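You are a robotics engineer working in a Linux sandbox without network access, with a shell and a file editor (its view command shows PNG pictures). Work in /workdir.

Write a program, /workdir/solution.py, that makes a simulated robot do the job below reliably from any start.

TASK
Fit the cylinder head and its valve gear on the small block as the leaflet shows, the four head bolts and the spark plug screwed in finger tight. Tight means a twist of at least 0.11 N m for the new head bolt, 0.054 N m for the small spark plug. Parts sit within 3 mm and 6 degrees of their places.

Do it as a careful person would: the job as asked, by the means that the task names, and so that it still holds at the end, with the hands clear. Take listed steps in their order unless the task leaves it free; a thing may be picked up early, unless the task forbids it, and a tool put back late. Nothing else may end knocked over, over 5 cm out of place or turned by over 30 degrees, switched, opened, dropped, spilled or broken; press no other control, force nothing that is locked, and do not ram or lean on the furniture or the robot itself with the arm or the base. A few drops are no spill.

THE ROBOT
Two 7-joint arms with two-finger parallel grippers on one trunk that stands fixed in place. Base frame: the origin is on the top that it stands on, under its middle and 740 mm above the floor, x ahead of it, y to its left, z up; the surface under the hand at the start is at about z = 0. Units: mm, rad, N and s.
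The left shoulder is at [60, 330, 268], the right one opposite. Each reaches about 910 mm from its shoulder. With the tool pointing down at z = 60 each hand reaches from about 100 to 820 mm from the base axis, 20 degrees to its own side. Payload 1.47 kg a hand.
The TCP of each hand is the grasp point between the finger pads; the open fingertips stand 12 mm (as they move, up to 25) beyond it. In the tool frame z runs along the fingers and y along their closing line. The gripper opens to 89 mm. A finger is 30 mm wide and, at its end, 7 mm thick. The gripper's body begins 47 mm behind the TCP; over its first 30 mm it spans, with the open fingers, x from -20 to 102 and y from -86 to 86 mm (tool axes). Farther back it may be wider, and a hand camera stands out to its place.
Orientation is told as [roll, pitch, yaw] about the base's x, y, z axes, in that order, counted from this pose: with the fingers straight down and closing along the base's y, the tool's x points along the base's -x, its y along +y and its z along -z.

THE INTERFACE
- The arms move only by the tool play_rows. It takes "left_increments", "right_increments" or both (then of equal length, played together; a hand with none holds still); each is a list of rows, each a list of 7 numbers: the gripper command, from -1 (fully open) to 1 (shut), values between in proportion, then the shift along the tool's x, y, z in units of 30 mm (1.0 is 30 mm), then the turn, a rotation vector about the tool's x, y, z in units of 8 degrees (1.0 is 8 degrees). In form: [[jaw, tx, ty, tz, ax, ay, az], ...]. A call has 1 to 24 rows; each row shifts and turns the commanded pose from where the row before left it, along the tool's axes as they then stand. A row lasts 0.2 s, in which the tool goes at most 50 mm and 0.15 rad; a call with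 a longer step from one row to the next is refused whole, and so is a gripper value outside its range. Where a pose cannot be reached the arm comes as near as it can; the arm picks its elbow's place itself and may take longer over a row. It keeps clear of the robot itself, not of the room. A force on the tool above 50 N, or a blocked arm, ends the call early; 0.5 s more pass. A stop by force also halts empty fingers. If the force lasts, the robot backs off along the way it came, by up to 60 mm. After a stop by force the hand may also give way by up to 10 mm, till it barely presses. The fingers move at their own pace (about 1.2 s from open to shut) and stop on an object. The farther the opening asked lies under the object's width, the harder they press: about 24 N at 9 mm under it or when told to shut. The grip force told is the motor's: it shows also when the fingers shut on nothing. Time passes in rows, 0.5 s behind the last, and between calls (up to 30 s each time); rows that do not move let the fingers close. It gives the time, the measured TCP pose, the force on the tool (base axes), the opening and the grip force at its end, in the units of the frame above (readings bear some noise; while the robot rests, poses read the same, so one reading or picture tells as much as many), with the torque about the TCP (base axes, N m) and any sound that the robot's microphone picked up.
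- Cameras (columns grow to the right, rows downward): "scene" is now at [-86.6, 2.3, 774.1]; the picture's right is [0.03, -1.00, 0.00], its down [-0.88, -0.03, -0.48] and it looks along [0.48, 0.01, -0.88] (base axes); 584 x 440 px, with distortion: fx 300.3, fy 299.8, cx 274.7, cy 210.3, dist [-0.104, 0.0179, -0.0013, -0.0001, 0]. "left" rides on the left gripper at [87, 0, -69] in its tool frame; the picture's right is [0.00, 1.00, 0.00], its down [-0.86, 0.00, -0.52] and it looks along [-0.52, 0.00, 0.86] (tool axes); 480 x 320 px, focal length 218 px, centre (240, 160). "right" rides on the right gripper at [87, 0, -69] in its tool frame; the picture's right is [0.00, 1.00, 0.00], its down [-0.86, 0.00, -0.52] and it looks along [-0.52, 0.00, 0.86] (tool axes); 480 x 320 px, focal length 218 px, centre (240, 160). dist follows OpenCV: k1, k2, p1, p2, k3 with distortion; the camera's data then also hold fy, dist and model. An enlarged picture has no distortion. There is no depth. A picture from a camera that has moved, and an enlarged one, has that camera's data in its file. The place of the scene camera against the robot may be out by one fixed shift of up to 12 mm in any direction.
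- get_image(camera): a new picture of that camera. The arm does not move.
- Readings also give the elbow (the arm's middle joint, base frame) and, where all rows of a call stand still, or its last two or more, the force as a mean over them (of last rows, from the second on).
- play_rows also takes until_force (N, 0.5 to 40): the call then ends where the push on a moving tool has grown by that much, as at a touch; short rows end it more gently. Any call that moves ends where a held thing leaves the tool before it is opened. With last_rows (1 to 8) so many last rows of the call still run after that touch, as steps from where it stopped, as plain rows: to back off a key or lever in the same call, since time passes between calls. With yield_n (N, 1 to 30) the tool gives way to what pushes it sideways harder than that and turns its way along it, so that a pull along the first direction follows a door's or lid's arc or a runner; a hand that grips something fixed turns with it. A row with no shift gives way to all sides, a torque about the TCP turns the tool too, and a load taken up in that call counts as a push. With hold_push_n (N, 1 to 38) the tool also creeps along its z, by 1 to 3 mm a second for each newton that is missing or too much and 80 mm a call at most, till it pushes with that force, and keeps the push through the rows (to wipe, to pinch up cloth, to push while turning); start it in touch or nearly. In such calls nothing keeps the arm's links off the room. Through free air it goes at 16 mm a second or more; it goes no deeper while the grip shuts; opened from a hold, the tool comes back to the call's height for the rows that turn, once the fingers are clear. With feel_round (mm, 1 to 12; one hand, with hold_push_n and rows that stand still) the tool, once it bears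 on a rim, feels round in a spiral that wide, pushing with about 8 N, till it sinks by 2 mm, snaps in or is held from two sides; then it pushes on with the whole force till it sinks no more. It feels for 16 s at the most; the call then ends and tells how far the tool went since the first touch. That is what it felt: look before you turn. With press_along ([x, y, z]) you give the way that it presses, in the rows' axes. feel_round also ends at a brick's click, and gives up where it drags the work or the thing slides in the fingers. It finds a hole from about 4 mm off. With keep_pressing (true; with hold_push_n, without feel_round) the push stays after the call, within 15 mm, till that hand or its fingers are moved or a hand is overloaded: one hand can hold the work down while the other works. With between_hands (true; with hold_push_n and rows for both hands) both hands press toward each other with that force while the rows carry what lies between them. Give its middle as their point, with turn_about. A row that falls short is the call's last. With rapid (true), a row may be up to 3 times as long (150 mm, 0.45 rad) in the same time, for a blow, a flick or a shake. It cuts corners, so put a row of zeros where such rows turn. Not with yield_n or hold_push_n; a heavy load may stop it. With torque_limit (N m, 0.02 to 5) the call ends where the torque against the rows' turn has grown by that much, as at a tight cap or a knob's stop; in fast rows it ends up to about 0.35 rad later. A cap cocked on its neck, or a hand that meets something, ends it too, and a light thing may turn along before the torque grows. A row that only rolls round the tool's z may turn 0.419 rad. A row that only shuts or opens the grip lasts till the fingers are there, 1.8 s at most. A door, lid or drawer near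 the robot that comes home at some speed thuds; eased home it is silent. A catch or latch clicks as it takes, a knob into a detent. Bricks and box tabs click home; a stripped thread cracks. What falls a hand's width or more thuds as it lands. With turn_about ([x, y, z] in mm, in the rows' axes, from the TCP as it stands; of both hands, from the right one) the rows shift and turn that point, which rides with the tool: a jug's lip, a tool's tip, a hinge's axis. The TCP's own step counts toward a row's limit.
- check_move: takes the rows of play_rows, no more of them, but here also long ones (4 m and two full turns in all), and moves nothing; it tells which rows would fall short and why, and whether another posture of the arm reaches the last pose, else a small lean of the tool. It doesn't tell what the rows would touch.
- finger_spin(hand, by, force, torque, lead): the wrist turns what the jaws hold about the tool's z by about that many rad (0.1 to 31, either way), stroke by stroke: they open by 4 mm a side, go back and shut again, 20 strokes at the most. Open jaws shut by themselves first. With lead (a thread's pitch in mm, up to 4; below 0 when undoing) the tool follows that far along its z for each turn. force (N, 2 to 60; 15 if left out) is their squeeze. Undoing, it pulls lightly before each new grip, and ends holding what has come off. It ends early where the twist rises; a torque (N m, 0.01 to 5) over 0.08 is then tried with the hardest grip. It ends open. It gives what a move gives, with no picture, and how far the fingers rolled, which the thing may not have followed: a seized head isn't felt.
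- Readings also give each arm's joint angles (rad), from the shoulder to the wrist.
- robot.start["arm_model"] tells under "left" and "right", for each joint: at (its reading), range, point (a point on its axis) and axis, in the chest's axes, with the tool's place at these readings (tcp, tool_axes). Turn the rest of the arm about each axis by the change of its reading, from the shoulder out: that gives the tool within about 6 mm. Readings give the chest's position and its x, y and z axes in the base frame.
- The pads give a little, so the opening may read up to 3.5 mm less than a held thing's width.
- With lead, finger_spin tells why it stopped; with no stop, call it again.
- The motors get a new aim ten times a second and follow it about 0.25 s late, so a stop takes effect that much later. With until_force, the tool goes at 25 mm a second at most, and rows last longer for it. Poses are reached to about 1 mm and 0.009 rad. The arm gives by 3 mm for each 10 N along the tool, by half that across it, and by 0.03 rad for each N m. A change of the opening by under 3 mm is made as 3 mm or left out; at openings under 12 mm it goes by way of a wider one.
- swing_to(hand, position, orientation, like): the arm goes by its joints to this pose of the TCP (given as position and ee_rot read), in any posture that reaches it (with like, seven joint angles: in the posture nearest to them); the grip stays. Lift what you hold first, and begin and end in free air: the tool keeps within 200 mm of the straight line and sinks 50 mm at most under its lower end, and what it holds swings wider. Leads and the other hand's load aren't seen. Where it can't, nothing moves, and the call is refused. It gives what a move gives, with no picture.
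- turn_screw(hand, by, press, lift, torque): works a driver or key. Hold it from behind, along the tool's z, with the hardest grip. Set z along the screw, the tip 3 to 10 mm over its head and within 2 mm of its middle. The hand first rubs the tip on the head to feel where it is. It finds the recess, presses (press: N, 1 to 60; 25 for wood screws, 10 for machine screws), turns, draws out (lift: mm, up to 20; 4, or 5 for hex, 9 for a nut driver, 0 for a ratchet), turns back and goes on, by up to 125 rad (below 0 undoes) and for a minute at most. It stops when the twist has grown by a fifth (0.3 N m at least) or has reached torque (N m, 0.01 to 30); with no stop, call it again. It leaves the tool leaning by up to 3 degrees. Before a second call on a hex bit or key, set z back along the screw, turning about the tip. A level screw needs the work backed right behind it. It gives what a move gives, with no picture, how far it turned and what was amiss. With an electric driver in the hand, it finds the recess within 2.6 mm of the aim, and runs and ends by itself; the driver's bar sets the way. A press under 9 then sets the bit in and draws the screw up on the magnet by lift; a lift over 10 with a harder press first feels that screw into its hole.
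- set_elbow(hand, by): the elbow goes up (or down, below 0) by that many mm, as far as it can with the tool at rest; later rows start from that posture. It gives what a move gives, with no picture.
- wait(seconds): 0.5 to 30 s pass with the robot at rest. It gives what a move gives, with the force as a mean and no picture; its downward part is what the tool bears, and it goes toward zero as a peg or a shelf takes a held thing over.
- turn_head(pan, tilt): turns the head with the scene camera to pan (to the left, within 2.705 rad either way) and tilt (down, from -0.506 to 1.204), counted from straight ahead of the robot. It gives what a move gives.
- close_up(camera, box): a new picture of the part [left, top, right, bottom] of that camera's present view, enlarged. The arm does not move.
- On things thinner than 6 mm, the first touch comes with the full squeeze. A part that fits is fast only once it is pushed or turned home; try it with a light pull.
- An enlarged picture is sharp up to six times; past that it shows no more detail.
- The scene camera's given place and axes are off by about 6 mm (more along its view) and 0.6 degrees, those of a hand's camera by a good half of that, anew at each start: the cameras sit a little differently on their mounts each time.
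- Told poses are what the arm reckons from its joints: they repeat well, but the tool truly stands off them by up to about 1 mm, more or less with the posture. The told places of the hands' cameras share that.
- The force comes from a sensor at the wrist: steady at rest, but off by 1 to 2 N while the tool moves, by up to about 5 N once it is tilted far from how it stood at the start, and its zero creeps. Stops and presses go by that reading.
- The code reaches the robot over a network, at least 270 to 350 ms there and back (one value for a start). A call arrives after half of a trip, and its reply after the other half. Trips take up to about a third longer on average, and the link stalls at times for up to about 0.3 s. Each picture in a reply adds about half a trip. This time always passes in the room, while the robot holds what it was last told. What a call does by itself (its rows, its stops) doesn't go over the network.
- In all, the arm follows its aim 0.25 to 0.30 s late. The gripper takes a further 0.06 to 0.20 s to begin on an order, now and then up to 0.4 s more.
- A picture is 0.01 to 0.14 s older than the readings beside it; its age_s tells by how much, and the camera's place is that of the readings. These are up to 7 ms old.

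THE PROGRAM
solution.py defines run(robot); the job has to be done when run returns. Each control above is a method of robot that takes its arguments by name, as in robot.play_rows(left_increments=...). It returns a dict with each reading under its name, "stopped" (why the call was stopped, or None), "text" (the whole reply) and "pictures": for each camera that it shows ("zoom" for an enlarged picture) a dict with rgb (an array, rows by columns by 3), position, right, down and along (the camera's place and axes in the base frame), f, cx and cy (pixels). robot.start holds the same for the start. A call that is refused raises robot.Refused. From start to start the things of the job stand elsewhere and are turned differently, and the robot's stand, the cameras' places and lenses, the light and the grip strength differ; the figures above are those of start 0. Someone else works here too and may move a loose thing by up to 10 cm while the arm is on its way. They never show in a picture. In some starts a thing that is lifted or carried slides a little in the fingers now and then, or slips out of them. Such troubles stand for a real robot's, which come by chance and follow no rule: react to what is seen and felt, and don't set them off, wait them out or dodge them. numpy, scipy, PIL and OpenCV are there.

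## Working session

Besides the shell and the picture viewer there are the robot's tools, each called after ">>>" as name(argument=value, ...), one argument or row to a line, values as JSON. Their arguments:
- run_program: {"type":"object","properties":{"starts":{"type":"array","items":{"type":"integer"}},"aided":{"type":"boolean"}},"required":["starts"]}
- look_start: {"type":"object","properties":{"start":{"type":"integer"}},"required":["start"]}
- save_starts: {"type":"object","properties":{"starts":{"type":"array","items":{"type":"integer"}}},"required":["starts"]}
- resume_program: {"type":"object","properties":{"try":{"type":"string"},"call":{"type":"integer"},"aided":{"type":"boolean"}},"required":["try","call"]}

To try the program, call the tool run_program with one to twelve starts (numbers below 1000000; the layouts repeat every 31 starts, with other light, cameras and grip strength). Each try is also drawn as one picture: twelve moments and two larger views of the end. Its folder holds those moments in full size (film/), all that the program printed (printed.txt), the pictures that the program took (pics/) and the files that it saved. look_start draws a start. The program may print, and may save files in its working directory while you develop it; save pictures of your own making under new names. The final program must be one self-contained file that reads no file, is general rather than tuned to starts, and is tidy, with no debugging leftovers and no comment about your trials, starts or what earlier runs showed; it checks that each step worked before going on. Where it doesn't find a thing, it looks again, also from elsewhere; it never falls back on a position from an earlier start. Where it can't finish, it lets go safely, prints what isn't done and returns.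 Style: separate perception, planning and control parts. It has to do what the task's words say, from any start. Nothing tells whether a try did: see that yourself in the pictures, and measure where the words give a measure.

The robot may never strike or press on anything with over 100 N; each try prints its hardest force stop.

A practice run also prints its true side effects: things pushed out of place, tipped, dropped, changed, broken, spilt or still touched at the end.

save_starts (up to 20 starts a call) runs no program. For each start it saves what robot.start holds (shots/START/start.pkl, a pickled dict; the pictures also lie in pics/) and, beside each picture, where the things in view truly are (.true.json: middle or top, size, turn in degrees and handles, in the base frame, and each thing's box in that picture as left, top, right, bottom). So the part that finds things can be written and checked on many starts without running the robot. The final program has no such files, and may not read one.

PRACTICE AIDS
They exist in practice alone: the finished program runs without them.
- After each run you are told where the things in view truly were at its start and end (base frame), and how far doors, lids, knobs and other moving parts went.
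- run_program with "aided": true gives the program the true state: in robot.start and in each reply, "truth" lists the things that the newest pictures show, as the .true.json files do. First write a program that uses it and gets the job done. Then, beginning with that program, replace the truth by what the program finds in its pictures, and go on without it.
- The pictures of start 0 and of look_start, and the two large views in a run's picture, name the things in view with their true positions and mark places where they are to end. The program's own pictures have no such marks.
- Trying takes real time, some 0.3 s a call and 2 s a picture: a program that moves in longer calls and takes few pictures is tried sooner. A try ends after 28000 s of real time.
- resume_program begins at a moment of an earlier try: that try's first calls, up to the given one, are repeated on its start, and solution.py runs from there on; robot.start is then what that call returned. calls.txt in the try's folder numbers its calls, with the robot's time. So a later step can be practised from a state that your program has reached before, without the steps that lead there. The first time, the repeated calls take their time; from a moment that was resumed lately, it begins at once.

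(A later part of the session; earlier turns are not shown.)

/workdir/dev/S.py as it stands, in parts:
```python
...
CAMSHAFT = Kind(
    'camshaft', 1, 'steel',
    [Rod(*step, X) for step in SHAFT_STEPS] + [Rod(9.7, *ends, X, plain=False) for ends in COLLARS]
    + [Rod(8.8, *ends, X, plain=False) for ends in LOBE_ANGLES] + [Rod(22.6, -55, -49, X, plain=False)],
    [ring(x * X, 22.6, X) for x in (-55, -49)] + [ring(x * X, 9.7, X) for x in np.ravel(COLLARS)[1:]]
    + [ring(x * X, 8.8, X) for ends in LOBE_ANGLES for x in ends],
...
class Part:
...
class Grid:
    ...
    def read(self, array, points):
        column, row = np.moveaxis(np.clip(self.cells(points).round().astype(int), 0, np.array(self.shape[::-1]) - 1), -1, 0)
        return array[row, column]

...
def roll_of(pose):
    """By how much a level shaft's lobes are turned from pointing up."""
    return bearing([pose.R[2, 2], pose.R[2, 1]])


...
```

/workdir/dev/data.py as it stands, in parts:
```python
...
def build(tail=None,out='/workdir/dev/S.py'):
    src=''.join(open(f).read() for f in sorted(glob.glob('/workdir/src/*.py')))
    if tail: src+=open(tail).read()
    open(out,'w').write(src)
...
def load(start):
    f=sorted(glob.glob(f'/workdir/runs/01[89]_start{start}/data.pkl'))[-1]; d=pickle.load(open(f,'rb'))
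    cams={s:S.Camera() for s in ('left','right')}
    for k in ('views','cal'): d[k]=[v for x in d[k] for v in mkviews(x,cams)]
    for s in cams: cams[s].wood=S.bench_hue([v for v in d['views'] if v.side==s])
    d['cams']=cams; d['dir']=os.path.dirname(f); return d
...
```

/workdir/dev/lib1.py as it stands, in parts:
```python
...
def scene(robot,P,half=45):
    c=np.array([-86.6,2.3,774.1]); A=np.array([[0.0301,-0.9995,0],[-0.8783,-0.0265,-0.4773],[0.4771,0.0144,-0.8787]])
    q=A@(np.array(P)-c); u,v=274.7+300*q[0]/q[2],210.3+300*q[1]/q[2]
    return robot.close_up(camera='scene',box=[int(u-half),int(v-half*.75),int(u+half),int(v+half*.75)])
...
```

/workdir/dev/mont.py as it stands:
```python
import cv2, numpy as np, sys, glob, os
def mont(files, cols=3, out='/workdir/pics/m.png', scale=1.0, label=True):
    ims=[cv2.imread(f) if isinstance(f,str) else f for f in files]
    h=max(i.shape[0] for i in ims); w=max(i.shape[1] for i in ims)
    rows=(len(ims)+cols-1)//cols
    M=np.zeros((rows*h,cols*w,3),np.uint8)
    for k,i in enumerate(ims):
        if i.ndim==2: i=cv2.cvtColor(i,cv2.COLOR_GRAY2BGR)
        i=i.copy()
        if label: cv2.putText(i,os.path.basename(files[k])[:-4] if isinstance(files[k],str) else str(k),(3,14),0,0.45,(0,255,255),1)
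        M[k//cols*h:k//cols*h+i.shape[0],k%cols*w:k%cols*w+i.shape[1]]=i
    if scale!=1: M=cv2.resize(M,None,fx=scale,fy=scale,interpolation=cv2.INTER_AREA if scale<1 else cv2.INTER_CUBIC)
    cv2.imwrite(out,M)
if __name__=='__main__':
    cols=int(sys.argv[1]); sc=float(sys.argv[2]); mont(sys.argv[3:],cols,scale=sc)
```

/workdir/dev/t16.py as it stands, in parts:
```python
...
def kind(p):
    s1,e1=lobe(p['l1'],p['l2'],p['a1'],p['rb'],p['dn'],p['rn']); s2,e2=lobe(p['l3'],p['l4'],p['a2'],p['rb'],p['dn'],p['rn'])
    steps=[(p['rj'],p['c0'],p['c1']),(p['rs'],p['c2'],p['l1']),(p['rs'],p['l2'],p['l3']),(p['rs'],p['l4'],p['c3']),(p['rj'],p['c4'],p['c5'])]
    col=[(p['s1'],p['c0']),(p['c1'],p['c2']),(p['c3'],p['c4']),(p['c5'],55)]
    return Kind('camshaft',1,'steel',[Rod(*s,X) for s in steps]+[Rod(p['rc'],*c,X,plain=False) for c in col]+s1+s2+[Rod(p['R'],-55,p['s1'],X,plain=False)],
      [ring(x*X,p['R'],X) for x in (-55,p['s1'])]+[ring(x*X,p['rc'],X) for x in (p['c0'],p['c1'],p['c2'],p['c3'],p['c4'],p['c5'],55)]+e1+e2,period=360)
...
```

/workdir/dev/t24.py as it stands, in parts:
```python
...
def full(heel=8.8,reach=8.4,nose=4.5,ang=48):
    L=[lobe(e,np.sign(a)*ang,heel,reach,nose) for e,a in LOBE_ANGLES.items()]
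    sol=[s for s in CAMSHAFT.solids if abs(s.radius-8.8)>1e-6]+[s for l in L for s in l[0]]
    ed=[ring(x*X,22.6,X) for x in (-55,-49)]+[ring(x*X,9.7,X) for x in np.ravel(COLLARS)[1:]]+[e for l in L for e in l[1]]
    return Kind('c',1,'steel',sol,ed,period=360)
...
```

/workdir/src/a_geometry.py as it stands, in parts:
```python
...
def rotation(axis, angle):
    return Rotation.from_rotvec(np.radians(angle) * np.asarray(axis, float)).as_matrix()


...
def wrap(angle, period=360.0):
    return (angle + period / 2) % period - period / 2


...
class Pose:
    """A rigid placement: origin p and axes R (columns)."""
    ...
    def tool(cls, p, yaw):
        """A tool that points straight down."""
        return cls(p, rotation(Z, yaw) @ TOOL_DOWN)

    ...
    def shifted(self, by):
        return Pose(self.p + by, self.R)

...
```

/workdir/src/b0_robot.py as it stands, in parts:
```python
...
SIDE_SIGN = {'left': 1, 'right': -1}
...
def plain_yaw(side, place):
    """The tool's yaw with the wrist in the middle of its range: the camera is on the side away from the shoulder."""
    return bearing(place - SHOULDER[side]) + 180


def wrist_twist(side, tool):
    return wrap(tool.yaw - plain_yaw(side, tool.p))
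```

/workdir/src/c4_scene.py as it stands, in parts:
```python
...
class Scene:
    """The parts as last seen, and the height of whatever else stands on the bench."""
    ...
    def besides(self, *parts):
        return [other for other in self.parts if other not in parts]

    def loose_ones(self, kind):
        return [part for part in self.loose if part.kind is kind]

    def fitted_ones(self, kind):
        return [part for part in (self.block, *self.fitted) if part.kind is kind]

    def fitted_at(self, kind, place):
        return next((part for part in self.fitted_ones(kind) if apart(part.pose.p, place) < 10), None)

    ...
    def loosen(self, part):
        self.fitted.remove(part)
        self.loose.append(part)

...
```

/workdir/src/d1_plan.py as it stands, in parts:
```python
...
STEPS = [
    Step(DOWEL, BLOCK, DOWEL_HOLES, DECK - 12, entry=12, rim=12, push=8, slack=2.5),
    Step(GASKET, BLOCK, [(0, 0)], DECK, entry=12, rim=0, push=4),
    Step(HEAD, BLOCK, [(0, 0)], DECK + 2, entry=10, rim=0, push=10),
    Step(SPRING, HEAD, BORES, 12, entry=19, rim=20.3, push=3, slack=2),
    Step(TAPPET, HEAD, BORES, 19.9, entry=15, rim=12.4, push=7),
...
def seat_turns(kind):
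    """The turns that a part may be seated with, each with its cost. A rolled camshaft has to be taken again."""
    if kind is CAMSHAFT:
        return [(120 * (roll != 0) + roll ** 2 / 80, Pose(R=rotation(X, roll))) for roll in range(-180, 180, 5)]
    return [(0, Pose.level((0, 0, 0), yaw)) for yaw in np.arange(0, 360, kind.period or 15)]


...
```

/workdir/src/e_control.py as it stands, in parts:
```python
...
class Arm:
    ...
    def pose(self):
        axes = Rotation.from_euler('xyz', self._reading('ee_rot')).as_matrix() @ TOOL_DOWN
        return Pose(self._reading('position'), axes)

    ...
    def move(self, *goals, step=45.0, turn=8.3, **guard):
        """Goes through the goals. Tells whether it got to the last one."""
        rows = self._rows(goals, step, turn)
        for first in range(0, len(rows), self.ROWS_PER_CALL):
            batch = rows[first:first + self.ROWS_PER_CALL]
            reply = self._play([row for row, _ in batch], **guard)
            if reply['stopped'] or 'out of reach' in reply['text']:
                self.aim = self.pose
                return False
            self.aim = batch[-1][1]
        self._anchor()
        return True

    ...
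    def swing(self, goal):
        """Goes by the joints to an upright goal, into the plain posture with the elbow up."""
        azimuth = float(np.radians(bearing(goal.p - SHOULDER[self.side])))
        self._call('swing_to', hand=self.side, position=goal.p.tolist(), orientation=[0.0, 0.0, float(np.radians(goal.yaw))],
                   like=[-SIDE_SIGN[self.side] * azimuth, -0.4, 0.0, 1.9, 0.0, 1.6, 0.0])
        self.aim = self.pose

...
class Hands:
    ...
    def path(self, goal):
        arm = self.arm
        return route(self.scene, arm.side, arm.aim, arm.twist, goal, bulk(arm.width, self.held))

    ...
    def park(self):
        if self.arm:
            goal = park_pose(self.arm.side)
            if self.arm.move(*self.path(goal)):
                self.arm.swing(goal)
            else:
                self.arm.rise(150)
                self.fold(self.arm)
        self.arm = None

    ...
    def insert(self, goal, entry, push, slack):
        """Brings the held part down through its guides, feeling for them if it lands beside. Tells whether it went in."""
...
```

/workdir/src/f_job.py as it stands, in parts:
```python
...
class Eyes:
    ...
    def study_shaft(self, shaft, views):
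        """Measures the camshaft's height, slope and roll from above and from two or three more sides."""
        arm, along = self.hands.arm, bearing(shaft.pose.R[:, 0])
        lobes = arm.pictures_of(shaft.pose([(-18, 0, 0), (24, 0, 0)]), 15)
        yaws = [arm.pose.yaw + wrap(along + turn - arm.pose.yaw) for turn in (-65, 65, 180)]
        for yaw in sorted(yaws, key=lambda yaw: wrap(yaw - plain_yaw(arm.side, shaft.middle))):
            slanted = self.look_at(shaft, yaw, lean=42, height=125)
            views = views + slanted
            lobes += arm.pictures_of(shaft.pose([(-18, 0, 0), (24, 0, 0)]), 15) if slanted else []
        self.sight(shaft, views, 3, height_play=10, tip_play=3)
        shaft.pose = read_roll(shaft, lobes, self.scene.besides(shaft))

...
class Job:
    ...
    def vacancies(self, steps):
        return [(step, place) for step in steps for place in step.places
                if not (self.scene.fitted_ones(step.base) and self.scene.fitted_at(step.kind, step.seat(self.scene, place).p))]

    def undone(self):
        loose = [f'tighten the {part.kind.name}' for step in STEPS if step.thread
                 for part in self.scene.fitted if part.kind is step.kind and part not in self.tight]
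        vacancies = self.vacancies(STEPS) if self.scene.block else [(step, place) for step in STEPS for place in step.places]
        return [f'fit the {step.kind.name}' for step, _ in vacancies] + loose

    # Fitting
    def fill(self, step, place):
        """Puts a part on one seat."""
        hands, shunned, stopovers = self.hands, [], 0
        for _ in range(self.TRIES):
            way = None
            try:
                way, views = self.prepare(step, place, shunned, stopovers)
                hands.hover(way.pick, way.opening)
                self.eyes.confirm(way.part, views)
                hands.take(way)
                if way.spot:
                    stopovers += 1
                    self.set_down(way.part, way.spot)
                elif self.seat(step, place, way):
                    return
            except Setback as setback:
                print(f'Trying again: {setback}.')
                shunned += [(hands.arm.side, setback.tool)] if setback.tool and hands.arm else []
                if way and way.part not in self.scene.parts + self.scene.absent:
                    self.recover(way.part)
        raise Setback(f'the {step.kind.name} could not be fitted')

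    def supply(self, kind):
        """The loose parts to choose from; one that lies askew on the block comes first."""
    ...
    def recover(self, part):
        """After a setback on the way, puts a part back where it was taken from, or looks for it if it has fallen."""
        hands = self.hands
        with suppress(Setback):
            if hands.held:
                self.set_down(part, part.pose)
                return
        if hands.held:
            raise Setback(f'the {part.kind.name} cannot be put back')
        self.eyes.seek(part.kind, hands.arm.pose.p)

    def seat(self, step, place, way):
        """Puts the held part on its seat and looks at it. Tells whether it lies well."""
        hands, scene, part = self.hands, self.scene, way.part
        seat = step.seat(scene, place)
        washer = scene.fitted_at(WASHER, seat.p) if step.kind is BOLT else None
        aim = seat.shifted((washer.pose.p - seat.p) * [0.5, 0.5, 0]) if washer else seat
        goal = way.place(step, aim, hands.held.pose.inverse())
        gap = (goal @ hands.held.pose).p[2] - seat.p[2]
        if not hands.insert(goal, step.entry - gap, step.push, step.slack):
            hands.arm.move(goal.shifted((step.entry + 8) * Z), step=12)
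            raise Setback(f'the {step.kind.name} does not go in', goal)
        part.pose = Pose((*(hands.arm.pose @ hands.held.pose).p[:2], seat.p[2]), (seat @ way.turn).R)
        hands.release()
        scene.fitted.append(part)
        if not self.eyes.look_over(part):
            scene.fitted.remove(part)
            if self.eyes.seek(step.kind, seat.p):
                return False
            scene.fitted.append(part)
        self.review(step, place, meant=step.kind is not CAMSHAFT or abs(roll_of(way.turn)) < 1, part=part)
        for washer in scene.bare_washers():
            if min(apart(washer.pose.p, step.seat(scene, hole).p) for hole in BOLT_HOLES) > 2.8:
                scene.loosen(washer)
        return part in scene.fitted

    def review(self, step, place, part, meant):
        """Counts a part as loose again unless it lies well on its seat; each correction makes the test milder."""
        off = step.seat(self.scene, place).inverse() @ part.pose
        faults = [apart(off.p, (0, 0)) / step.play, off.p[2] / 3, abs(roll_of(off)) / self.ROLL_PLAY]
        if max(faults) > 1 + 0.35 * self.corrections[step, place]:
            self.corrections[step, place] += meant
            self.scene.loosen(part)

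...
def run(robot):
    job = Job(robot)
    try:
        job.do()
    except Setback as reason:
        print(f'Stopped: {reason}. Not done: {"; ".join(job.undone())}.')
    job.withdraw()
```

```bash
cd /workdir; python3 - <<'E'
p='src/f_job.py'; s=open(p).read()
s=s.replace('''        yaws = [arm.pose.yaw + wrap(along + turn - arm.pose.yaw) for turn in (-65, 65, 180)]
        for yaw in sorted(yaws, key=lambda yaw: wrap(yaw - plain_yaw(arm.side, shaft.middle))):
''','''        for yaw in sorted(along + np.array([-65, 65, 180]), key=lambda yaw: wrap(yaw - plain_yaw(arm.side, shaft.middle))):
''')
s=s.replace('''        return [(step, place) for step in steps for place in step.places
                if not (self.scene.fitted_ones(step.base) and self.scene.fitted_at(step.kind, step.seat(self.scene, place).p))]

    def undone(self):
        loose = [f'tighten the {part.kind.name}' for step in STEPS if step.thread
                 for part in self.scene.fitted if part.kind is step.kind and part not in self.tight]
        vacancies = self.vacancies(STEPS) if self.scene.block else [(step, place) for step in STEPS for place in step.places]
        return [f'fit the {step.kind.name}' for step, _ in vacancies] + loose
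''','''        return [(step, place) for step in steps for place in step.places if not self.filled(step, place)]

    def filled(self, step, place):
        return bool(self.scene.fitted_ones(step.base) and self.scene.fitted_at(step.kind, step.seat(self.scene, place).p))

    def undone(self):
        screws = [part for step in STEPS if step.thread for part in self.scene.fitted_ones(step.kind)]
        return ([f'fit a {step.kind.name}' for step, _ in self.vacancies(STEPS)]
                + [f'tighten a {part.kind.name}' for part in screws if part not in self.tight])
''')
s=s.replace('''                elif self.seat(step, place, way):
                    return
''','''                else:
                    self.seat(step, place, way)
''')
s=s.replace('''                    self.recover(way.part)
        raise''','''                    self.recover(way.part)
            if self.filled(step, place):
                return
        raise''')
s=s.replace('''        """Puts the held part on its seat and looks at it. Tells whether it lies well."""''','''        """Puts the held part on its seat and looks at it."""''')
s=s.replace('''                return False
            scene.fitted.append(part)
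        self.review(step, place, meant=step.kind is not CAMSHAFT or abs(roll_of(way.turn)) < 1, part=part)''','''                return
            scene.fitted.append(part)
        self.review(step, place, part, meant=abs(roll_of(way.turn)) < 1)''')
s=s.replace('''                scene.loosen(washer)
        return part in scene.fitted
''','''                scene.loosen(washer)
''')
open(p,'w').write(s)
p='src/c4_scene.py'; s=open(p).read()
s=s.replace("for part in (self.block, *self.fitted) if part.kind is kind]","for part in self.besides(*self.loose) if part.kind is kind]")
open(p,'w').write(s)
p='src/e_control.py'; s=open(p).read()
s=s.replace('''                self.arm.swing(goal)
            else:''','''                with suppress(Setback):
                    self.arm.swing(goal)
            else:''')
open(p,'w').write(s)
E
cat > dev/mock.py <<'E'
import sys,os; sys.path.insert(0,'/workdir/dev')
import data, pickle, numpy as np
from scipy.spatial.transform import Rotation
data.build('/workdir/dev/x_log.py','/tmp/M.py'); sys.path.insert(0,'/tmp'); os.makedirs('/tmp/mock',exist_ok=True); os.chdir('/tmp/mock')
import M
K={k.name:k for k in (M.BLOCK,*M.LOOSE_KINDS)}; mk=lambda t:M.Part(K[t[0]],M.Pose(t[1],t[2]))
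b,l,cl,rel=pickle.load(open(f'/tmp/scene{sys.argv[1]}.pkl','rb'))
class Robot:
    class Refused(Exception): pass
    def __init__(s):
        s.P={'left':M.Pose.tool((317,44,374),0),'right':M.Pose.tool((403,-227,288),0)}; s.w={'left':88.7,'right':88.7}; s.t=0; s.start=s.rd()
    def rd(s,stopped=None):
        d=dict(clock=s.t,stopped=stopped,text='',pictures={})
        for k,p in s.P.items():
            d.update({k+'_position':p.p,k+'_ee_rot':Rotation.from_matrix(p.R@M.TOOL_DOWN).as_euler('xyz'),k+'_grip_width':s.w[k],k+'_force':[0,0,0],k+'_joint angles':[0]*6+[np.radians(M.wrist_twist(k,p))*M.SIDE_SIGN[k]]})
        return d
    def play_rows(s,**k):
        side='left' if 'left_increments' in k else 'right'; rows=k[side+'_increments']; assert 1<=len(rows)<=24
        for r in rows:
            assert np.linalg.norm(r[1:4])*30<=50 and np.linalg.norm(r[4:])*8<=8.6,r
            s.P[side]=s.P[side]@M.Pose(np.array(r[1:4])*30,M.rotation(np.array(r[4:])*8,1)); s.t+=.2
            w=(1-r[0])/2*88.7; f=sys._getframe(); 
            if w<1:
                while f and f.f_code.co_name!='take': f=f.f_back
                if f: s.w[side]=f.f_locals['way'].hold.width
            else: s.w[side]=w
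        if 'hold_push_n' in k:
            f=sys._getframe()
            while f and 'goal' not in f.f_locals: f=f.f_back
            s.P[side]=f.f_locals['goal']
        return s.rd()
    def check_move(s,**k): return s.rd()
    def swing_to(s,hand,position,orientation,like): s.P[hand]=M.Pose.tool(position,np.degrees(orientation[2])); return s.rd()
    def finger_spin(s,hand,**k): s.P[hand]=s.P[hand].shifted(-7.5*M.Z); return s.rd('the twist at the wrist rose to the torque asked for')
    def close_up(s,camera,box):
        e=s.P[camera]@M.HAND_CAMERA; k=480/(box[2]-box[0]); d=s.rd()
        d['pictures']['zoom']=dict(rgb=np.full((320,480,3),120,np.uint8),f=218*k,cx=(240-box[0])*k,cy=(160-box[1])*k,position=e.p,right=e.R[:,0],down=e.R[:,1],along=e.R[:,2]); return d
M.locate=lambda part,*a,**k:(1.0,M.Part(part.kind,part.pose)); M.read_roll=lambda s,*a:s.pose; M.calibrate=lambda c,v,b:M.Part(b.kind,b.pose)
def fb(s,v): s.block=mk(b); s.clutter=cl
def ts(s,v):
    s.loose=[mk(x) for x in l]
    if len(sys.argv)>2:
        c=s.loose_ones(M.CAMSHAFT)[0]; c.pose=c.pose@M.Pose(R=M.rotation(M.X,float(sys.argv[2])))
M.Scene.find_block=fb; M.Scene.take_stock=ts; M.Scene.map_heights=lambda s,v:setattr(s,'relief',rel)
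M.run(Robot())
E
python3 dev/mock.py 7 170; grep -v "gripped\|lifted\|entry\|confirmed\|examined\|lowered" /tmp/mock/log.txt | cut -c1-170
```

```text
 117    49    1 bearings [('right', array([285.1, 230.2,   0. ]), -90.0), ('left', array([285.1, 230.2,   0. ]), -90.0)] missing []
 123    53    1 way dowel left lean0 hold0 tw7 open22 g[ 0.  0. 39.] crowd0 seat tilt0
 141    64    1   placed #68 dowel off[0. 0. 0.] roll0.0 ok
 147    66    2 way dowel left lean0 hold0 tw-87 open22 g[ 0. 11. 39.] crowd7 seat tilt0
 165    76    2   placed #76 dowel off[0. 0. 0.] roll0.0 ok
 171    78    2 way gasket left lean0 hold0 tw-108 open35 g[  0. -33.  22.] crowd0 seat tilt0
 188    87    2   placed #83 gasket off[0. 0. 0.] roll0.0 ok
 194    90    2 way head left lean0 hold0 tw-82 open42 g[ 0.  0. 47.] crowd0 seat tilt0
 211   101    2   placed #90 head off[0. 0. 0.] roll0.0 ok
 217   102    3 way spring left lean-24 hold0 tw-11 open29 g[ 1. -1. 46.] crowd0 seat tilt24
 236   115    3   placed #98 spring off[0. 0. 0.] roll0.0 ok
 242   117    3 way spring left lean-24 hold0 tw21 open29 g[ 1.  1. 46.] crowd0 seat tilt24
 260   130    3   placed #106 spring off[-0.  0.  0.] roll0.0 ok
 266   132    4 way tappet left lean0 hold0 tw-60 open34 g[ 1. -5. 37.] crowd0 seat tilt0
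 284   141    4   placed #114 tappet off[0. 0. 0.] roll0.0 ok
 290   143    5 way tappet left lean12 hold0 tw-152 open34 g[-5.  0. 39.] crowd23 seat tilt12
 309   160    5   placed #122 tappet off[0. 0. 0.] roll0.0 ok
 328   172    7 way camshaft left lean24 hold1 tw-57 open18 g[-52.  22. -32.] crowd6 seat tilt36
 358   195    7   placed #143 camshaft off[-0. -0.  0.] roll110.0 AGAIN
 377   206    9 way camshaft left lean12 hold0 tw12 open18 g[-52.  36.  -5.] crowd0 seat tilt28
 407   226    9   placed #164 camshaft off[0. 0. 0.] roll70.0 AGAIN
 426   238   10 way camshaft left lean0 hold0 tw11 open18 g[-52.  34.  13.] crowd0 seat tilt25
 456   257   11   placed #185 camshaft off[0. 0. 0.] roll45.0 AGAIN
 475   269   11 way camshaft left lean12 hold1 tw12 open18 g[-52.  21.  33.] crowd0 seat tilt33
 505   289   12   placed #206 camshaft off[0. 0. 0.] roll0.0 ok
 511   292   12 way cap left lean0 hold0 tw30 open68 g[ 0.  0. 25.] crowd0 seat tilt0
 530   305   12   placed #214 cap off[0. 0. 0.] roll0.0 ok
 537   310   12 way cap left lean0 hold0 tw65 open68 g[ 5. -0. 25.] crowd0 seat tilt0
 556   323   12   placed #222 cap off[0. 0. 0.] roll0.0 ok
 562   325   13 way washer left lean0 hold0 tw-42 open30 g[ 0.  0. 24.] crowd2 seat tilt0
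 580   334   13   placed #230 washer off[0. 0. 0.] roll0.0 ok
 586   336   13 way washer left lean0 hold0 tw-38 open30 g[ 0.  0. 24.] crowd3 seat tilt0
 604   345   13   placed #238 washer off[0. 0. 0.] roll0.0 ok
 610   348   14 way washer left lean0 hold0 tw-35 open30 g[ 0.  0. 24.] crowd13 seat tilt0
 628   357   14   placed #246 washer off[0. 0. 0.] roll0.0 ok
 634   362   15 way washer left lean0 hold1 tw-122 open30 g[ 0.  0. 25.] crowd0 seat tilt0
 653   375   15   placed #254 washer off[0. 0. 0.] roll0.0 ok
 659   378   16 way bolt left lean0 hold0 tw7 open26 g[  0.   0. 102.] crowd0 seat tilt0
 677   391   16   placed #262 bolt off[0. 0. 0.] roll0.0 ok
 683   392   16 way bolt left lean0 hold0 tw-11 open26 g[  0.   0. 102.] crowd0 seat tilt0
 701   405   16   placed #270 bolt off[0. 0. 0.] roll0.0 ok
 707   406   16 way bolt left lean0 hold0 tw-26 open26 g[  0.   0. 102.] crowd0 seat tilt0
 725   419   16   placed #278 bolt off[0. 0. 0.] roll0.0 ok
 731   421   16 way bolt left lean0 hold0 tw-28 open26 g[  0.   0. 102.] crowd0 seat tilt0
 749   434   16   placed #286 bolt off[0. 0. 0.] roll0.0 ok
 757   437   16    finger_spin l [] at[305. 268. 177.] STOP=the twist at the wrist rose to the torque asked for | 
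 757   437   16   screwed (True, np.float64(7.5))
 766   442   16    finger_spin l [] at[265. 192. 177.] STOP=the twist at the wrist rose to the torque asked for | 
 766   442   16   screwed (True, np.float64(7.5))
 775   447   16    finger_spin l [] at[305. 192. 177.] STOP=the twist at the wrist rose to the torque asked for | 
 775   447   16   screwed (True, np.float64(7.5))
 784   452   16    finger_spin l [] at[265. 268. 177.] STOP=the twist at the wrist rose to the torque asked for | 
 784   452   16   screwed (True, np.float64(7.5))
 791   454   16 way plug left lean0 hold0 tw-2 open23 g[ 0.  0. 75.] crowd0 seat tilt0
 809   464   16   placed #298 plug off[0. 0. 0.] roll0.0 ok
 817   468   16    finger_spin l [] at[258. 230. 168.] STOP=the twist at the wrist rose to the torque asked for | 
 817   468   16   screwed (True, np.float64(7.5))
 820   472   16 END []
```

```bash
cd /workdir; sed -i 's|(120 \* (roll != 0) + roll \*\* 2 / 80, Pose|(100 * (roll != 0) + 2.5 * abs(roll), Pose|' src/d1_plan.py; python3 dev/mock.py 3 170; grep "camshaft" /tmp/mock/log.txt | grep "way\|placed" | cut -c1-170; python3 dev/data.py dev/x_log.py
```

```text
 331   166    6 way camshaft left lean-45 hold1 tw-31 open18 g[-52. -22. -32.] crowd0 seat tilt35
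 362   192    6   placed #143 camshaft off[-0.  0.  0.] roll-110.0 AGAIN
 381   202    9 way camshaft left lean-35 hold1 tw39 open18 g[-52. -38.  10.] crowd11 seat tilt35
 411   223    9   placed #164 camshaft off[-0.  0.  0.] roll-40.0 AGAIN
 430   234    9 way camshaft left lean-24 hold0 tw40 open18 g[-52. -10.  35.] crowd2 seat tilt16
 460   253   10   placed #185 camshaft off[0. 0. 0.] roll0.0 ok
```

>>> run_program(
  starts=[1,2,3,4,5,6,7,9],
  aided=true,
)

```text
start 1: the program ran to its end; ended at 3006 s after 2816 calls; force stops 0; side effects: none; picture: runs/022_start1/film.png
truly, at the start (base frame, mm): head dowel middle [360.0, -341.0, 12.0], turned 115.0 degrees; head dowel middle [368.0, -456.0, 12.0], turned -173.0 degrees; head gasket middle [326.0, 199.0, 15.0], turned -79.0 degrees; small cylinder head middle [166.0, 111.0, 23.0], turned -112.0 degrees; valve spring middle [81.0, -217.0, 11.0], turned 144.0 degrees; bucket tappet middle [132.0, -46.0, 8.0], turned 179.0 degrees; valve spring middle [416.0, 115.0, 11.0], turned 63.0 degrees; bucket tappet middle [436.0, -94.0, 8.0], turned -25.0 degrees; short camshaft middle [204.0, 395.0, 17.0], turned 32.0 degrees; camshaft cap middle [445.0, 260.0, 7.0], turned 51.0 degrees; camshaft cap middle [481.0, 344.0, 7.0], turned 42.0 degrees; head washer middle [425.0, -182.0, 16.0], turned -90.0 degrees; head washer middle [425.0, -224.0, 16.0], turned -90.0 degrees; head washer middle [425.0, -266.0, 16.0], turned -90.0 degrees; head washer middle [425.0, -308.0, 16.0], turned -90.0 degrees; new head bolt middle [488.0, -203.0, 49.0], turned -87.0 degrees
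truly, at the end (base frame, mm): head dowel middle [300.0, -44.0, 80.0], turned -149.0 degrees; head gasket middle [335.0, -20.0, 81.0], turned -90.0 degrees; small cylinder head middle [335.0, -21.0, 105.0], turned -90.0 degrees; valve spring middle [334.0, -7.0, 105.0], turned 21.0 degrees; bucket tappet middle [335.0, -35.0, 110.0], turned 125.0 degrees; short camshaft middle [335.0, -19.0, 128.0], turned -90.0 degrees; camshaft cap middle [335.0, -60.0, 135.0], turned -90.0 degrees; camshaft cap middle [335.0, 16.0, 135.0], turned -90.0 degrees; head washer middle [314.0, -61.0, 143.0], turned 67.0 degrees; head washer middle [355.0, 16.0, 143.0], turned 8.0 degrees; head washer middle [355.0, -60.0, 143.0], turned -22.0 degrees; head washer middle [416.0, -314.0, 13.0], turned -97.0 degrees; new head bolt middle [488.0, -203.0, 49.0], turned -87.0 degrees; new head bolt middle [491.0, -250.0, 49.0], turned -66.0 degrees; new head bolt middle [493.0, -299.0, 49.0], turned -52.0 degrees; new head bolt middle [496.0, -347.0, 49.0], turned -36.0 degrees
Trying again: the fingers met something.
Trying again: the fingers met something.
Trying again: the fingers met something.
Trying again: the fingers met something.
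Trying again: the fingers missed the washer.
Trying again: no washer is in sight.
Trying again: no washer is in sight.
Trying again: no washer is in sight.
Trying again: no washer is in sight.
Trying again: no washer is in sight.
Trying again: no washer is in sight.
Trying again: no washer is in sight.
Trying again: no washer is in sight.
Trying again: no washer is in sight.
Stopped: the washer could not be fitted. Not done: fit a washer; fit a bolt; fit a bolt; fit a bolt; fit a bolt; fit a plug.

start 2: the program ran to its end; ended at 1715 s after 1862 calls; force stops 0; side effects: none; picture: runs/022_start2/film.png
truly, at the start (base frame, mm): head dowel middle [428.0, 192.0, 12.0], turned -41.0 degrees; head dowel middle [379.0, -101.0, 12.0], turned 125.0 degrees; head gasket middle [411.0, 388.0, 15.0], turned -72.0 degrees; small cylinder head middle [226.0, 356.0, 23.0], turned -20.0 degrees; valve spring middle [606.0, -74.0, 11.0], turned 20.0 degrees; bucket tappet middle [216.0, 151.0, 8.0], turned 69.0 degrees; valve spring middle [191.0, -48.0, 11.0], turned -168.0 degrees; bucket tappet middle [406.0, -170.0, 8.0], turned 49.0 degrees; camshaft cap middle [465.0, 642.0, 7.0], turned -37.0 degrees; camshaft cap middle [552.0, 491.0, 7.0], turned 44.0 degrees; head washer middle [421.0, 109.0, 16.0], turned -102.0 degrees; head washer middle [412.0, 68.0, 16.0], turned -102.0 degrees; head washer middle [403.0, 27.0, 16.0], turned -102.0 degrees; head washer middle [394.0, -14.0, 16.0], turned -102.0 degrees; new head bolt middle [486.0, 37.0, 49.0], turned -90.0 degrees; new head bolt middle [486.0, -11.0, 49.0], turned -73.0 degrees
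truly, at the end (base frame, mm): head dowel middle [300.0, 156.0, 80.0], turned -73.0 degrees; head gasket middle [335.0, 180.0, 81.0], turned -90.0 degrees; small cylinder head middle [335.0, 181.0, 105.0], turned -90.0 degrees; valve spring middle [335.0, 167.0, 105.0], turned 22.0 degrees; bucket tappet middle [216.0, 151.0, 8.0], turned 69.0 degrees; valve spring middle [336.0, 195.0, 105.0], turned 175.0 degrees; bucket tappet middle [406.0, -170.0, 8.0], turned 49.0 degrees; camshaft cap middle [465.0, 642.0, 7.0], turned -37.0 degrees; camshaft cap middle [552.0, 491.0, 7.0], turned 44.0 degrees; head washer middle [403.0, 27.0, 16.0], turned -102.0 degrees; head washer middle [394.0, -14.0, 16.0], turned -102.0 degrees; new head bolt middle [486.0, 37.0, 49.0], turned -90.0 degrees; new head bolt middle [486.0, -11.0, 49.0], turned -73.0 degrees; new head bolt middle [486.0, -59.0, 49.0], turned -56.0 degrees; new head bolt middle [486.0, -107.0, 49.0], turned -39.0 degrees; small spark plug middle [297.0, -88.0, 43.0], turned -89.0 degrees
Trying again: the spring has moved.
Trying again: the fingers missed the spring.
Trying again: no spring is in sight.
Trying again: no spring is in sight.
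Trying again: no spring is in sight.
Trying again: no spring is in sight.
Trying again: no spring is in sight.
Trying again: no spring is in sight.
Trying again: no spring is in sight.
Stopped: the spring could not be fitted. Not done: fit a spring; fit a tappet; fit a tappet; fit a camshaft; fit a cap; fit a cap; fit a washer; fit a washer; fit a washer; fit a washer; fit a bolt; fit a bolt; fit a bolt; fit a bolt; fit a plug.

start 3: the program ran to its end; ended at 824 s after 470 calls; force stops 0; side effects: none; picture: runs/022_start3/film.png
truly, at the start (base frame, mm): head dowel middle [467.0, -6.0, 12.0], turned 152.0 degrees; head dowel middle [356.0, -309.0, 12.0], turned 169.0 degrees; head gasket middle [394.0, 242.0, 15.0], turned -108.0 degrees; small cylinder head middle [172.0, -38.0, 23.0], turned 6.0 degrees; valve spring middle [198.0, 79.0, 11.0], turned -143.0 degrees; bucket tappet middle [317.0, -146.0, 8.0], turned 89.0 degrees; valve spring middle [441.0, 86.0, 11.0], turned 122.0 degrees; bucket tappet middle [349.0, -274.0, 8.0], turned -98.0 degrees; short camshaft middle [231.0, 465.0, 17.0], turned -79.0 degrees; camshaft cap middle [530.0, 394.0, 7.0], turned -74.0 degrees; camshaft cap middle [269.0, 300.0, 7.0], turned -107.0 degrees; head washer middle [414.0, -138.0, 16.0], turned -92.0 degrees; head washer middle [412.0, -180.0, 16.0], turned -92.0 degrees; head washer middle [411.0, -222.0, 16.0], turned -92.0 degrees; head washer middle [410.0, -264.0, 16.0], turned -92.0 degrees; new head bolt middle [499.0, -84.0, 49.0], turned -92.0 degrees
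truly, at the end (base frame, mm): head dowel middle [370.0, 75.0, 80.0], turned -147.0 degrees; head gasket middle [335.0, 30.0, 81.0], turned -90.0 degrees; small cylinder head middle [335.0, 30.0, 105.0], turned -90.0 degrees; valve spring middle [335.0, 45.0, 105.0], turned -127.0 degrees; bucket tappet middle [317.0, -146.0, 8.0], turned 89.0 degrees; valve spring middle [422.0, 216.0, 25.0], turned 145.0 degrees; bucket tappet middle [349.0, -274.0, 8.0], turned -98.0 degrees; camshaft cap middle [530.0, 394.0, 7.0], turned -74.0 degrees; camshaft cap middle [269.0, 300.0, 7.0], turned -107.0 degrees; head washer middle [414.0, -138.0, 16.0], turned -92.0 degrees; head washer middle [411.0, -222.0, 16.0], turned -92.0 degrees; head washer middle [410.0, -264.0, 16.0], turned -92.0 degrees; new head bolt middle [499.0, -84.0, 49.0], turned -92.0 degrees; new head bolt middle [498.0, -132.0, 49.0], turned -75.0 degrees; new head bolt middle [496.0, -180.0, 49.0], turned -58.0 degrees; new head bolt middle [495.0, -228.0, 49.0], turned -41.0 degrees
Trying again: the fingers missed the spring.
Trying again: the spring does not go in.
Trying again: the spring does not go in.
Trying again: the spring does not go in.
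Trying again: the spring has moved.
Trying again: the spring does not go in.
Trying again: the spring has moved.
Trying again: the spring does not go in.
Stopped: the spring could not be fitted. Not done: fit a spring; fit a spring; fit a tappet; fit a tappet; fit a camshaft; fit a cap; fit a cap; fit a washer; fit a washer; fit a washer; fit a washer; fit a bolt; fit a bolt; fit a bolt; fit a bolt; fit a plug.

start 4: the program ran to its end; ended at 979 s after 538 calls; force stops 0; side effects: none; picture: runs/022_start4/film.png
truly, at the start (base frame, mm): head dowel middle [294.0, 92.0, 12.0], turned -120.0 degrees; head gasket middle [395.0, 138.0, 15.0], turned -93.0 degrees; small cylinder head middle [195.0, 92.0, 23.0], turned -95.0 degrees; valve spring middle [389.0, -8.0, 11.0], turned 43.0 degrees; bucket tappet middle [260.0, -471.0, 8.0], turned -28.0 degrees; valve spring middle [430.0, -14.0, 11.0], turned -111.0 degrees; bucket tappet middle [377.0, -456.0, 8.0], turned 45.0 degrees; short camshaft middle [100.0, 184.0, 17.0], turned 168.0 degrees; camshaft cap middle [481.0, 303.0, 7.0], turned -138.0 degrees; camshaft cap middle [432.0, 249.0, 7.0], turned 84.0 degrees; head washer middle [308.0, -220.0, 16.0], turned -93.0 degrees; head washer middle [305.0, -262.0, 16.0], turned -93.0 degrees; head washer middle [303.0, -304.0, 16.0], turned -93.0 degrees; head washer middle [300.0, -346.0, 16.0], turned -93.0 degrees; new head bolt middle [450.0, -223.0, 49.0], turned -90.0 degrees; new head bolt middle [450.0, -271.0, 49.0], turned -73.0 degrees
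truly, at the end (base frame, mm): head dowel middle [320.0, -25.0, 80.0], turned -124.0 degrees; head gasket middle [285.0, -70.0, 81.0], turned -90.0 degrees; small cylinder head middle [285.0, -71.0, 105.0], turned -90.0 degrees; valve spring middle [284.0, -57.0, 105.0], turned 110.0 degrees; bucket tappet middle [260.0, -471.0, 8.0], turned -28.0 degrees; valve spring middle [382.0, 120.0, 17.0], turned -97.0 degrees; bucket tappet middle [377.0, -456.0, 8.0], turned 45.0 degrees; short camshaft middle [100.0, 184.0, 17.0], turned 168.0 degrees; camshaft cap middle [481.0, 303.0, 7.0], turned -138.0 degrees; camshaft cap middle [432.0, 249.0, 7.0], turned 84.0 degrees; head washer middle [308.0, -220.0, 16.0], turned -93.0 degrees; head washer middle [305.0, -262.0, 16.0], turned -93.0 degrees; head washer middle [303.0, -304.0, 16.0], turned -93.0 degrees; head washer middle [300.0, -346.0, 16.0], turned -93.0 degrees; new head bolt middle [450.0, -223.0, 49.0], turned -90.0 degrees; new head bolt middle [450.0, -271.0, 49.0], turned -73.0 degrees
Trying again: the fingers missed the spring.
Trying again: the spring does not go in.
Trying again: the spring does not go in.
Trying again: the spring does not go in.
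Trying again: the spring does not go in.
Trying again: the spring does not go in.
Trying again: the spring does not go in.
Trying again: the spring does not go in.
Stopped: the spring could not be fitted. Not done: fit a spring; fit a spring; fit a tappet; fit a tappet; fit a camshaft; fit a cap; fit a cap; fit a washer; fit a washer; fit a washer; fit a washer; fit a bolt; fit a bolt; fit a bolt; fit a bolt; fit a plug.

start 5: the program ran to its end; ended at 2068 s after 999 calls; force stops 0; side effects: none; picture: runs/022_start5/film.png
truly, at the start (base frame, mm): head dowel middle [38.0, 211.0, 12.0], turned -158.0 degrees; head dowel middle [192.0, -191.0, 12.0], turned 87.0 degrees; head gasket middle [362.0, 432.0, 15.0], turned -95.0 degrees; valve spring middle [316.0, 252.0, 11.0], turned -70.0 degrees; bucket tappet middle [385.0, 194.0, 8.0], turned -165.0 degrees; valve spring middle [308.0, 192.0, 11.0], turned 84.0 degrees; bucket tappet middle [214.0, 104.0, 8.0], turned -177.0 degrees; camshaft cap middle [335.0, 673.0, 7.0], turned -97.0 degrees; camshaft cap middle [457.0, 539.0, 7.0], turned -68.0 degrees; head washer middle [299.0, 59.0, 16.0], turned -83.0 degrees; head washer middle [304.0, 17.0, 16.0], turned -83.0 degrees; head washer middle [309.0, -24.0, 16.0], turned -83.0 degrees; head washer middle [314.0, -66.0, 16.0], turned -83.0 degrees; new head bolt middle [385.0, 86.0, 49.0], turned -88.0 degrees; new head bolt middle [387.0, 38.0, 49.0], turned -71.0 degrees; new head bolt middle [388.0, -10.0, 49.0], turned -54.0 degrees
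truly, at the end (base frame, mm): head dowel middle [200.0, 206.0, 80.0], turned -101.0 degrees; head gasket middle [235.0, 230.0, 81.0], turned -90.0 degrees; small cylinder head middle [234.0, 231.0, 105.0], turned -90.0 degrees; valve spring middle [235.0, 244.0, 105.0], turned -142.0 degrees; bucket tappet middle [234.0, 216.0, 110.0], turned 32.0 degrees; valve spring middle [234.0, 217.0, 105.0], turned -9.0 degrees; bucket tappet middle [234.0, 244.0, 110.0], turned 166.0 degrees; short camshaft middle [235.0, 233.0, 128.0], turned -90.0 degrees; camshaft cap middle [234.0, 269.0, 135.0], turned 90.0 degrees; camshaft cap middle [235.0, 191.0, 135.0], turned 90.0 degrees; head washer middle [215.0, 192.0, 143.0], turned 0.0 degrees; head washer middle [215.0, 268.0, 143.0], turned -74.0 degrees; new head bolt middle [255.0, 192.0, 114.0], turned -105.0 degrees; new head bolt middle [255.0, 268.0, 114.0], turned -44.0 degrees; new head bolt middle [215.0, 268.0, 114.0], turned -47.0 degrees; new head bolt middle [215.0, 192.0, 114.0], turned -43.0 degrees
Trying again: the fingers met something.

start 6: the program ran to its end; ended at 3257 s after 3033 calls; force stops 0; side effects: none; picture: runs/022_start6/film.png
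truly, at the start (base frame, mm): head dowel middle [392.0, 115.0, 12.0], turned 169.0 degrees; head gasket middle [377.0, 334.0, 15.0], turned -93.0 degrees; small cylinder head middle [198.0, 362.0, 23.0], turned -2.0 degrees; valve spring middle [325.0, -198.0, 11.0], turned -87.0 degrees; bucket tappet middle [202.0, 113.0, 8.0], turned 86.0 degrees; valve spring middle [261.0, 274.0, 11.0], turned -149.0 degrees; bucket tappet middle [427.0, 40.0, 8.0], turned 135.0 degrees; short camshaft middle [342.0, 473.0, 26.0], turned -110.0 degrees; camshaft cap middle [281.0, 637.0, 7.0], turned 134.0 degrees; head washer middle [374.0, -2.0, 16.0], turned -92.0 degrees; head washer middle [372.0, -44.0, 16.0], turned -92.0 degrees; head washer middle [370.0, -86.0, 16.0], turned -92.0 degrees; head washer middle [368.0, -127.0, 16.0], turned -92.0 degrees; new head bolt middle [440.0, -64.0, 49.0], turned -88.0 degrees; new head bolt middle [442.0, -112.0, 49.0], turned -71.0 degrees; new head bolt middle [444.0, -160.0, 49.0], turned -54.0 degrees
truly, at the end (base frame, mm): head dowel middle [250.0, 106.0, 80.0], turned 124.0 degrees; head gasket middle [285.0, 130.0, 81.0], turned -90.0 degrees; small cylinder head middle [286.0, 130.0, 105.0], turned -90.0 degrees; bucket tappet middle [286.0, 144.0, 110.0], turned 164.0 degrees; short camshaft middle [286.0, 133.0, 128.0], turned -90.0 degrees; camshaft cap middle [286.0, 92.0, 135.0], turned 90.0 degrees; camshaft cap middle [286.0, 168.0, 135.0], turned -90.0 degrees; head washer middle [306.0, 168.0, 143.0], turned -60.0 degrees; head washer middle [305.0, 92.0, 143.0], turned 78.0 degrees; head washer middle [351.0, -75.0, 6.0], turned -82.0 degrees; head washer middle [266.0, 92.0, 143.0], turned 0.0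 degrees; new head bolt middle [440.0, -64.0, 49.0], turned -88.0 degrees; new head bolt middle [442.0, -112.0, 49.0], turned -71.0 degrees; new head bolt middle [444.0, -160.0, 49.0], turned -54.0 degrees; new head bolt middle [446.0, -208.0, 49.0], turned -37.0 degrees; small spark plug middle [265.0, -118.0, 43.0], turned -70.0 degrees
Trying again: the camshaft does not go in.
Trying again: the fingers missed the washer.
Trying again: the fingers missed the washer.
Trying again: no washer is in sight.
Trying again: no washer is in sight.
Trying again: no washer is in sight.
Trying again: no washer is in sight.
Trying again: no washer is in sight.
Trying again: no washer is in sight.
Trying again: no washer is in sight.
Trying again: no washer is in sight.
Trying again: no washer is in sight.
Trying again: no washer is in sight.
Stopped: the washer could not be fitted. Not done: fit a washer; fit a bolt; fit a bolt; fit a bolt; fit a bolt; fit a plug.

start 7: the program ran to its end; ended at 1164 s after 684 calls; force stops 0; side effects: none; picture: runs/022_start7/film.png
truly, at the start (base frame, mm): head dowel middle [268.0, -168.0, 12.0], turned 53.0 degrees; head gasket middle [409.0, 406.0, 15.0], turned -94.0 degrees; small cylinder head middle [402.0, 601.0, 23.0], turned -43.0 degrees; bucket tappet middle [185.0, 265.0, 8.0], turned -173.0 degrees; valve spring middle [138.0, 240.0, 11.0], turned 95.0 degrees; bucket tappet middle [424.0, 237.0, 8.0], turned -127.0 degrees; head washer middle [355.0, 94.0, 16.0], turned -81.0 degrees; head washer middle [362.0, 53.0, 16.0], turned -81.0 degrees; head washer middle [368.0, 11.0, 16.0], turned -81.0 degrees; head washer middle [375.0, -30.0, 16.0], turned -81.0 degrees; new head bolt middle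 [447.0, 59.0, 49.0], turned -93.0 degrees; new head bolt middle [445.0, 11.0, 49.0], turned -76.0 degrees; new head bolt middle [443.0, -37.0, 49.0], turned -59.0 degrees; new head bolt middle [441.0, -85.0, 49.0], turned -42.0 degrees; small spark plug middle [278.0, -21.0, 43.0], turned -91.0 degrees; gasket rest middle [409.0, 406.0, 7.0], turned -94.0 degrees
truly, at the end (base frame, mm): head gasket middle [286.0, 230.0, 81.0], turned -90.0 degrees; small cylinder head middle [286.0, 229.0, 105.0], turned -90.0 degrees; valve spring middle [287.0, 215.0, 105.0], turned 22.0 degrees; bucket tappet middle [185.0, 265.0, 8.0], turned -173.0 degrees; bucket tappet middle [286.0, 243.0, 110.0], turned -141.0 degrees; camshaft cap middle [91.0, 579.0, 7.0], turned -68.0 degrees; new head bolt middle [447.0, 59.0, 49.0], turned -93.0 degrees; new head bolt middle [445.0, 11.0, 49.0], turned -76.0 degrees; new head bolt middle [443.0, -37.0, 49.0], turned -59.0 degrees; new head bolt middle [441.0, -85.0, 49.0], turned -42.0 degrees; small spark plug middle [278.0, -21.0, 43.0], turned -91.0 degrees; camshaft cradle middle [271.0, 580.0, 14.0], turned -89.0 degrees; pin rack middle [250.0, -705.0, 8.0], turned -90.0 degrees; washer rest middle [340.0, -705.0, 7.0], turned -90.0 degrees
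Trying again: the fingers met something.
Trying again: the fingers met something.
Trying again: the fingers met something.
Trying again: the fingers met something.
Trying again: the fingers met something.
Trying again: the fingers met something.
Trying again: the fingers met something.
Trying again: the fingers met something.
Trying again: the fingers met something.
Trying again: the fingers met something.
Trying again: the fingers met something.
Trying again: the fingers met something.
Stopped: the tappet could not be fitted. Not done: fit a tappet; fit a camshaft; fit a cap; fit a cap; fit a washer; fit a washer; fit a washer; fit a washer; fit a bolt; fit a bolt; fit a bolt; fit a bolt; fit a plug.

start 9: the program ran to its end; ended at 1156 s after 684 calls; force stops 0; side effects: none; picture: runs/022_start9/film.png
truly, at the start (base frame, mm): head dowel middle [319.0, -95.0, 12.0], turned 97.0 degrees; head gasket middle [376.0, 336.0, 15.0], turned -107.0 degrees; small cylinder head middle [213.0, 274.0, 23.0], turned -160.0 degrees; valve spring middle [161.0, 53.0, 11.0], turned 152.0 degrees; bucket tappet middle [414.0, 109.0, 8.0], turned -75.0 degrees; valve spring middle [207.0, -61.0, 11.0], turned -76.0 degrees; bucket tappet middle [244.0, -309.0, 8.0], turned -146.0 degrees; short camshaft middle [395.0, 200.0, 21.0], turned -152.0 degrees; camshaft cap middle [401.0, 513.0, 7.0], turned -66.0 degrees; camshaft cap middle [193.0, 391.0, 7.0], turned 44.0 degrees; head washer middle [364.0, -32.0, 16.0], turned -89.0 degrees; head washer middle [364.0, -74.0, 16.0], turned -89.0 degrees; head washer middle [365.0, -116.0, 16.0], turned -89.0 degrees; head washer middle [365.0, -158.0, 16.0], turned -89.0 degrees; new head bolt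 middle [445.0, 34.0, 49.0], turned -89.0 degrees; new head bolt middle [446.0, -14.0, 49.0], turned -72.0 degrees
truly, at the end (base frame, mm): head dowel middle [320.0, 175.0, 80.0], turned 124.0 degrees; head gasket middle [284.0, 130.0, 81.0], turned -90.0 degrees; small cylinder head middle [285.0, 131.0, 105.0], turned -90.0 degrees; bucket tappet middle [414.0, 109.0, 8.0], turned -75.0 degrees; valve spring middle [484.0, -220.0, 11.0], turned -98.0 degrees; bucket tappet middle [244.0, -309.0, 8.0], turned -146.0 degrees; short camshaft middle [395.0, 200.0, 21.0], turned -152.0 degrees; camshaft cap middle [401.0, 513.0, 7.0], turned -66.0 degrees; camshaft cap middle [193.0, 391.0, 7.0], turned 44.0 degrees; head washer middle [364.0, -32.0, 16.0], turned -89.0 degrees; head washer middle [364.0, -74.0, 16.0], turned -89.0 degrees; head washer middle [365.0, -116.0, 16.0], turned -89.0 degrees; head washer middle [365.0, -158.0, 16.0], turned -89.0 degrees; new head bolt middle [445.0, 34.0, 49.0], turned -89.0 degrees; new head bolt middle [446.0, -14.0, 49.0], turned -72.0 degrees; new head bolt middle [447.0, -62.0, 49.0], turned -55.0 degrees
Trying again: the fingers met something.
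Trying again: the fingers missed the spring.
Trying again: the spring does not go in.
Trying again: the spring does not go in.
Trying again: the spring does not go in.
Trying again: the spring does not go in.
Trying again: the spring does not go in.
Trying again: the spring does not go in.
Stopped: the spring could not be fitted. Not done: fit a spring; fit a spring; fit a tappet; fit a tappet; fit a camshaft; fit a cap; fit a cap; fit a washer; fit a washer; fit a washer; fit a washer; fit a bolt; fit a bolt; fit a bolt; fit a bolt; fit a plug.
```

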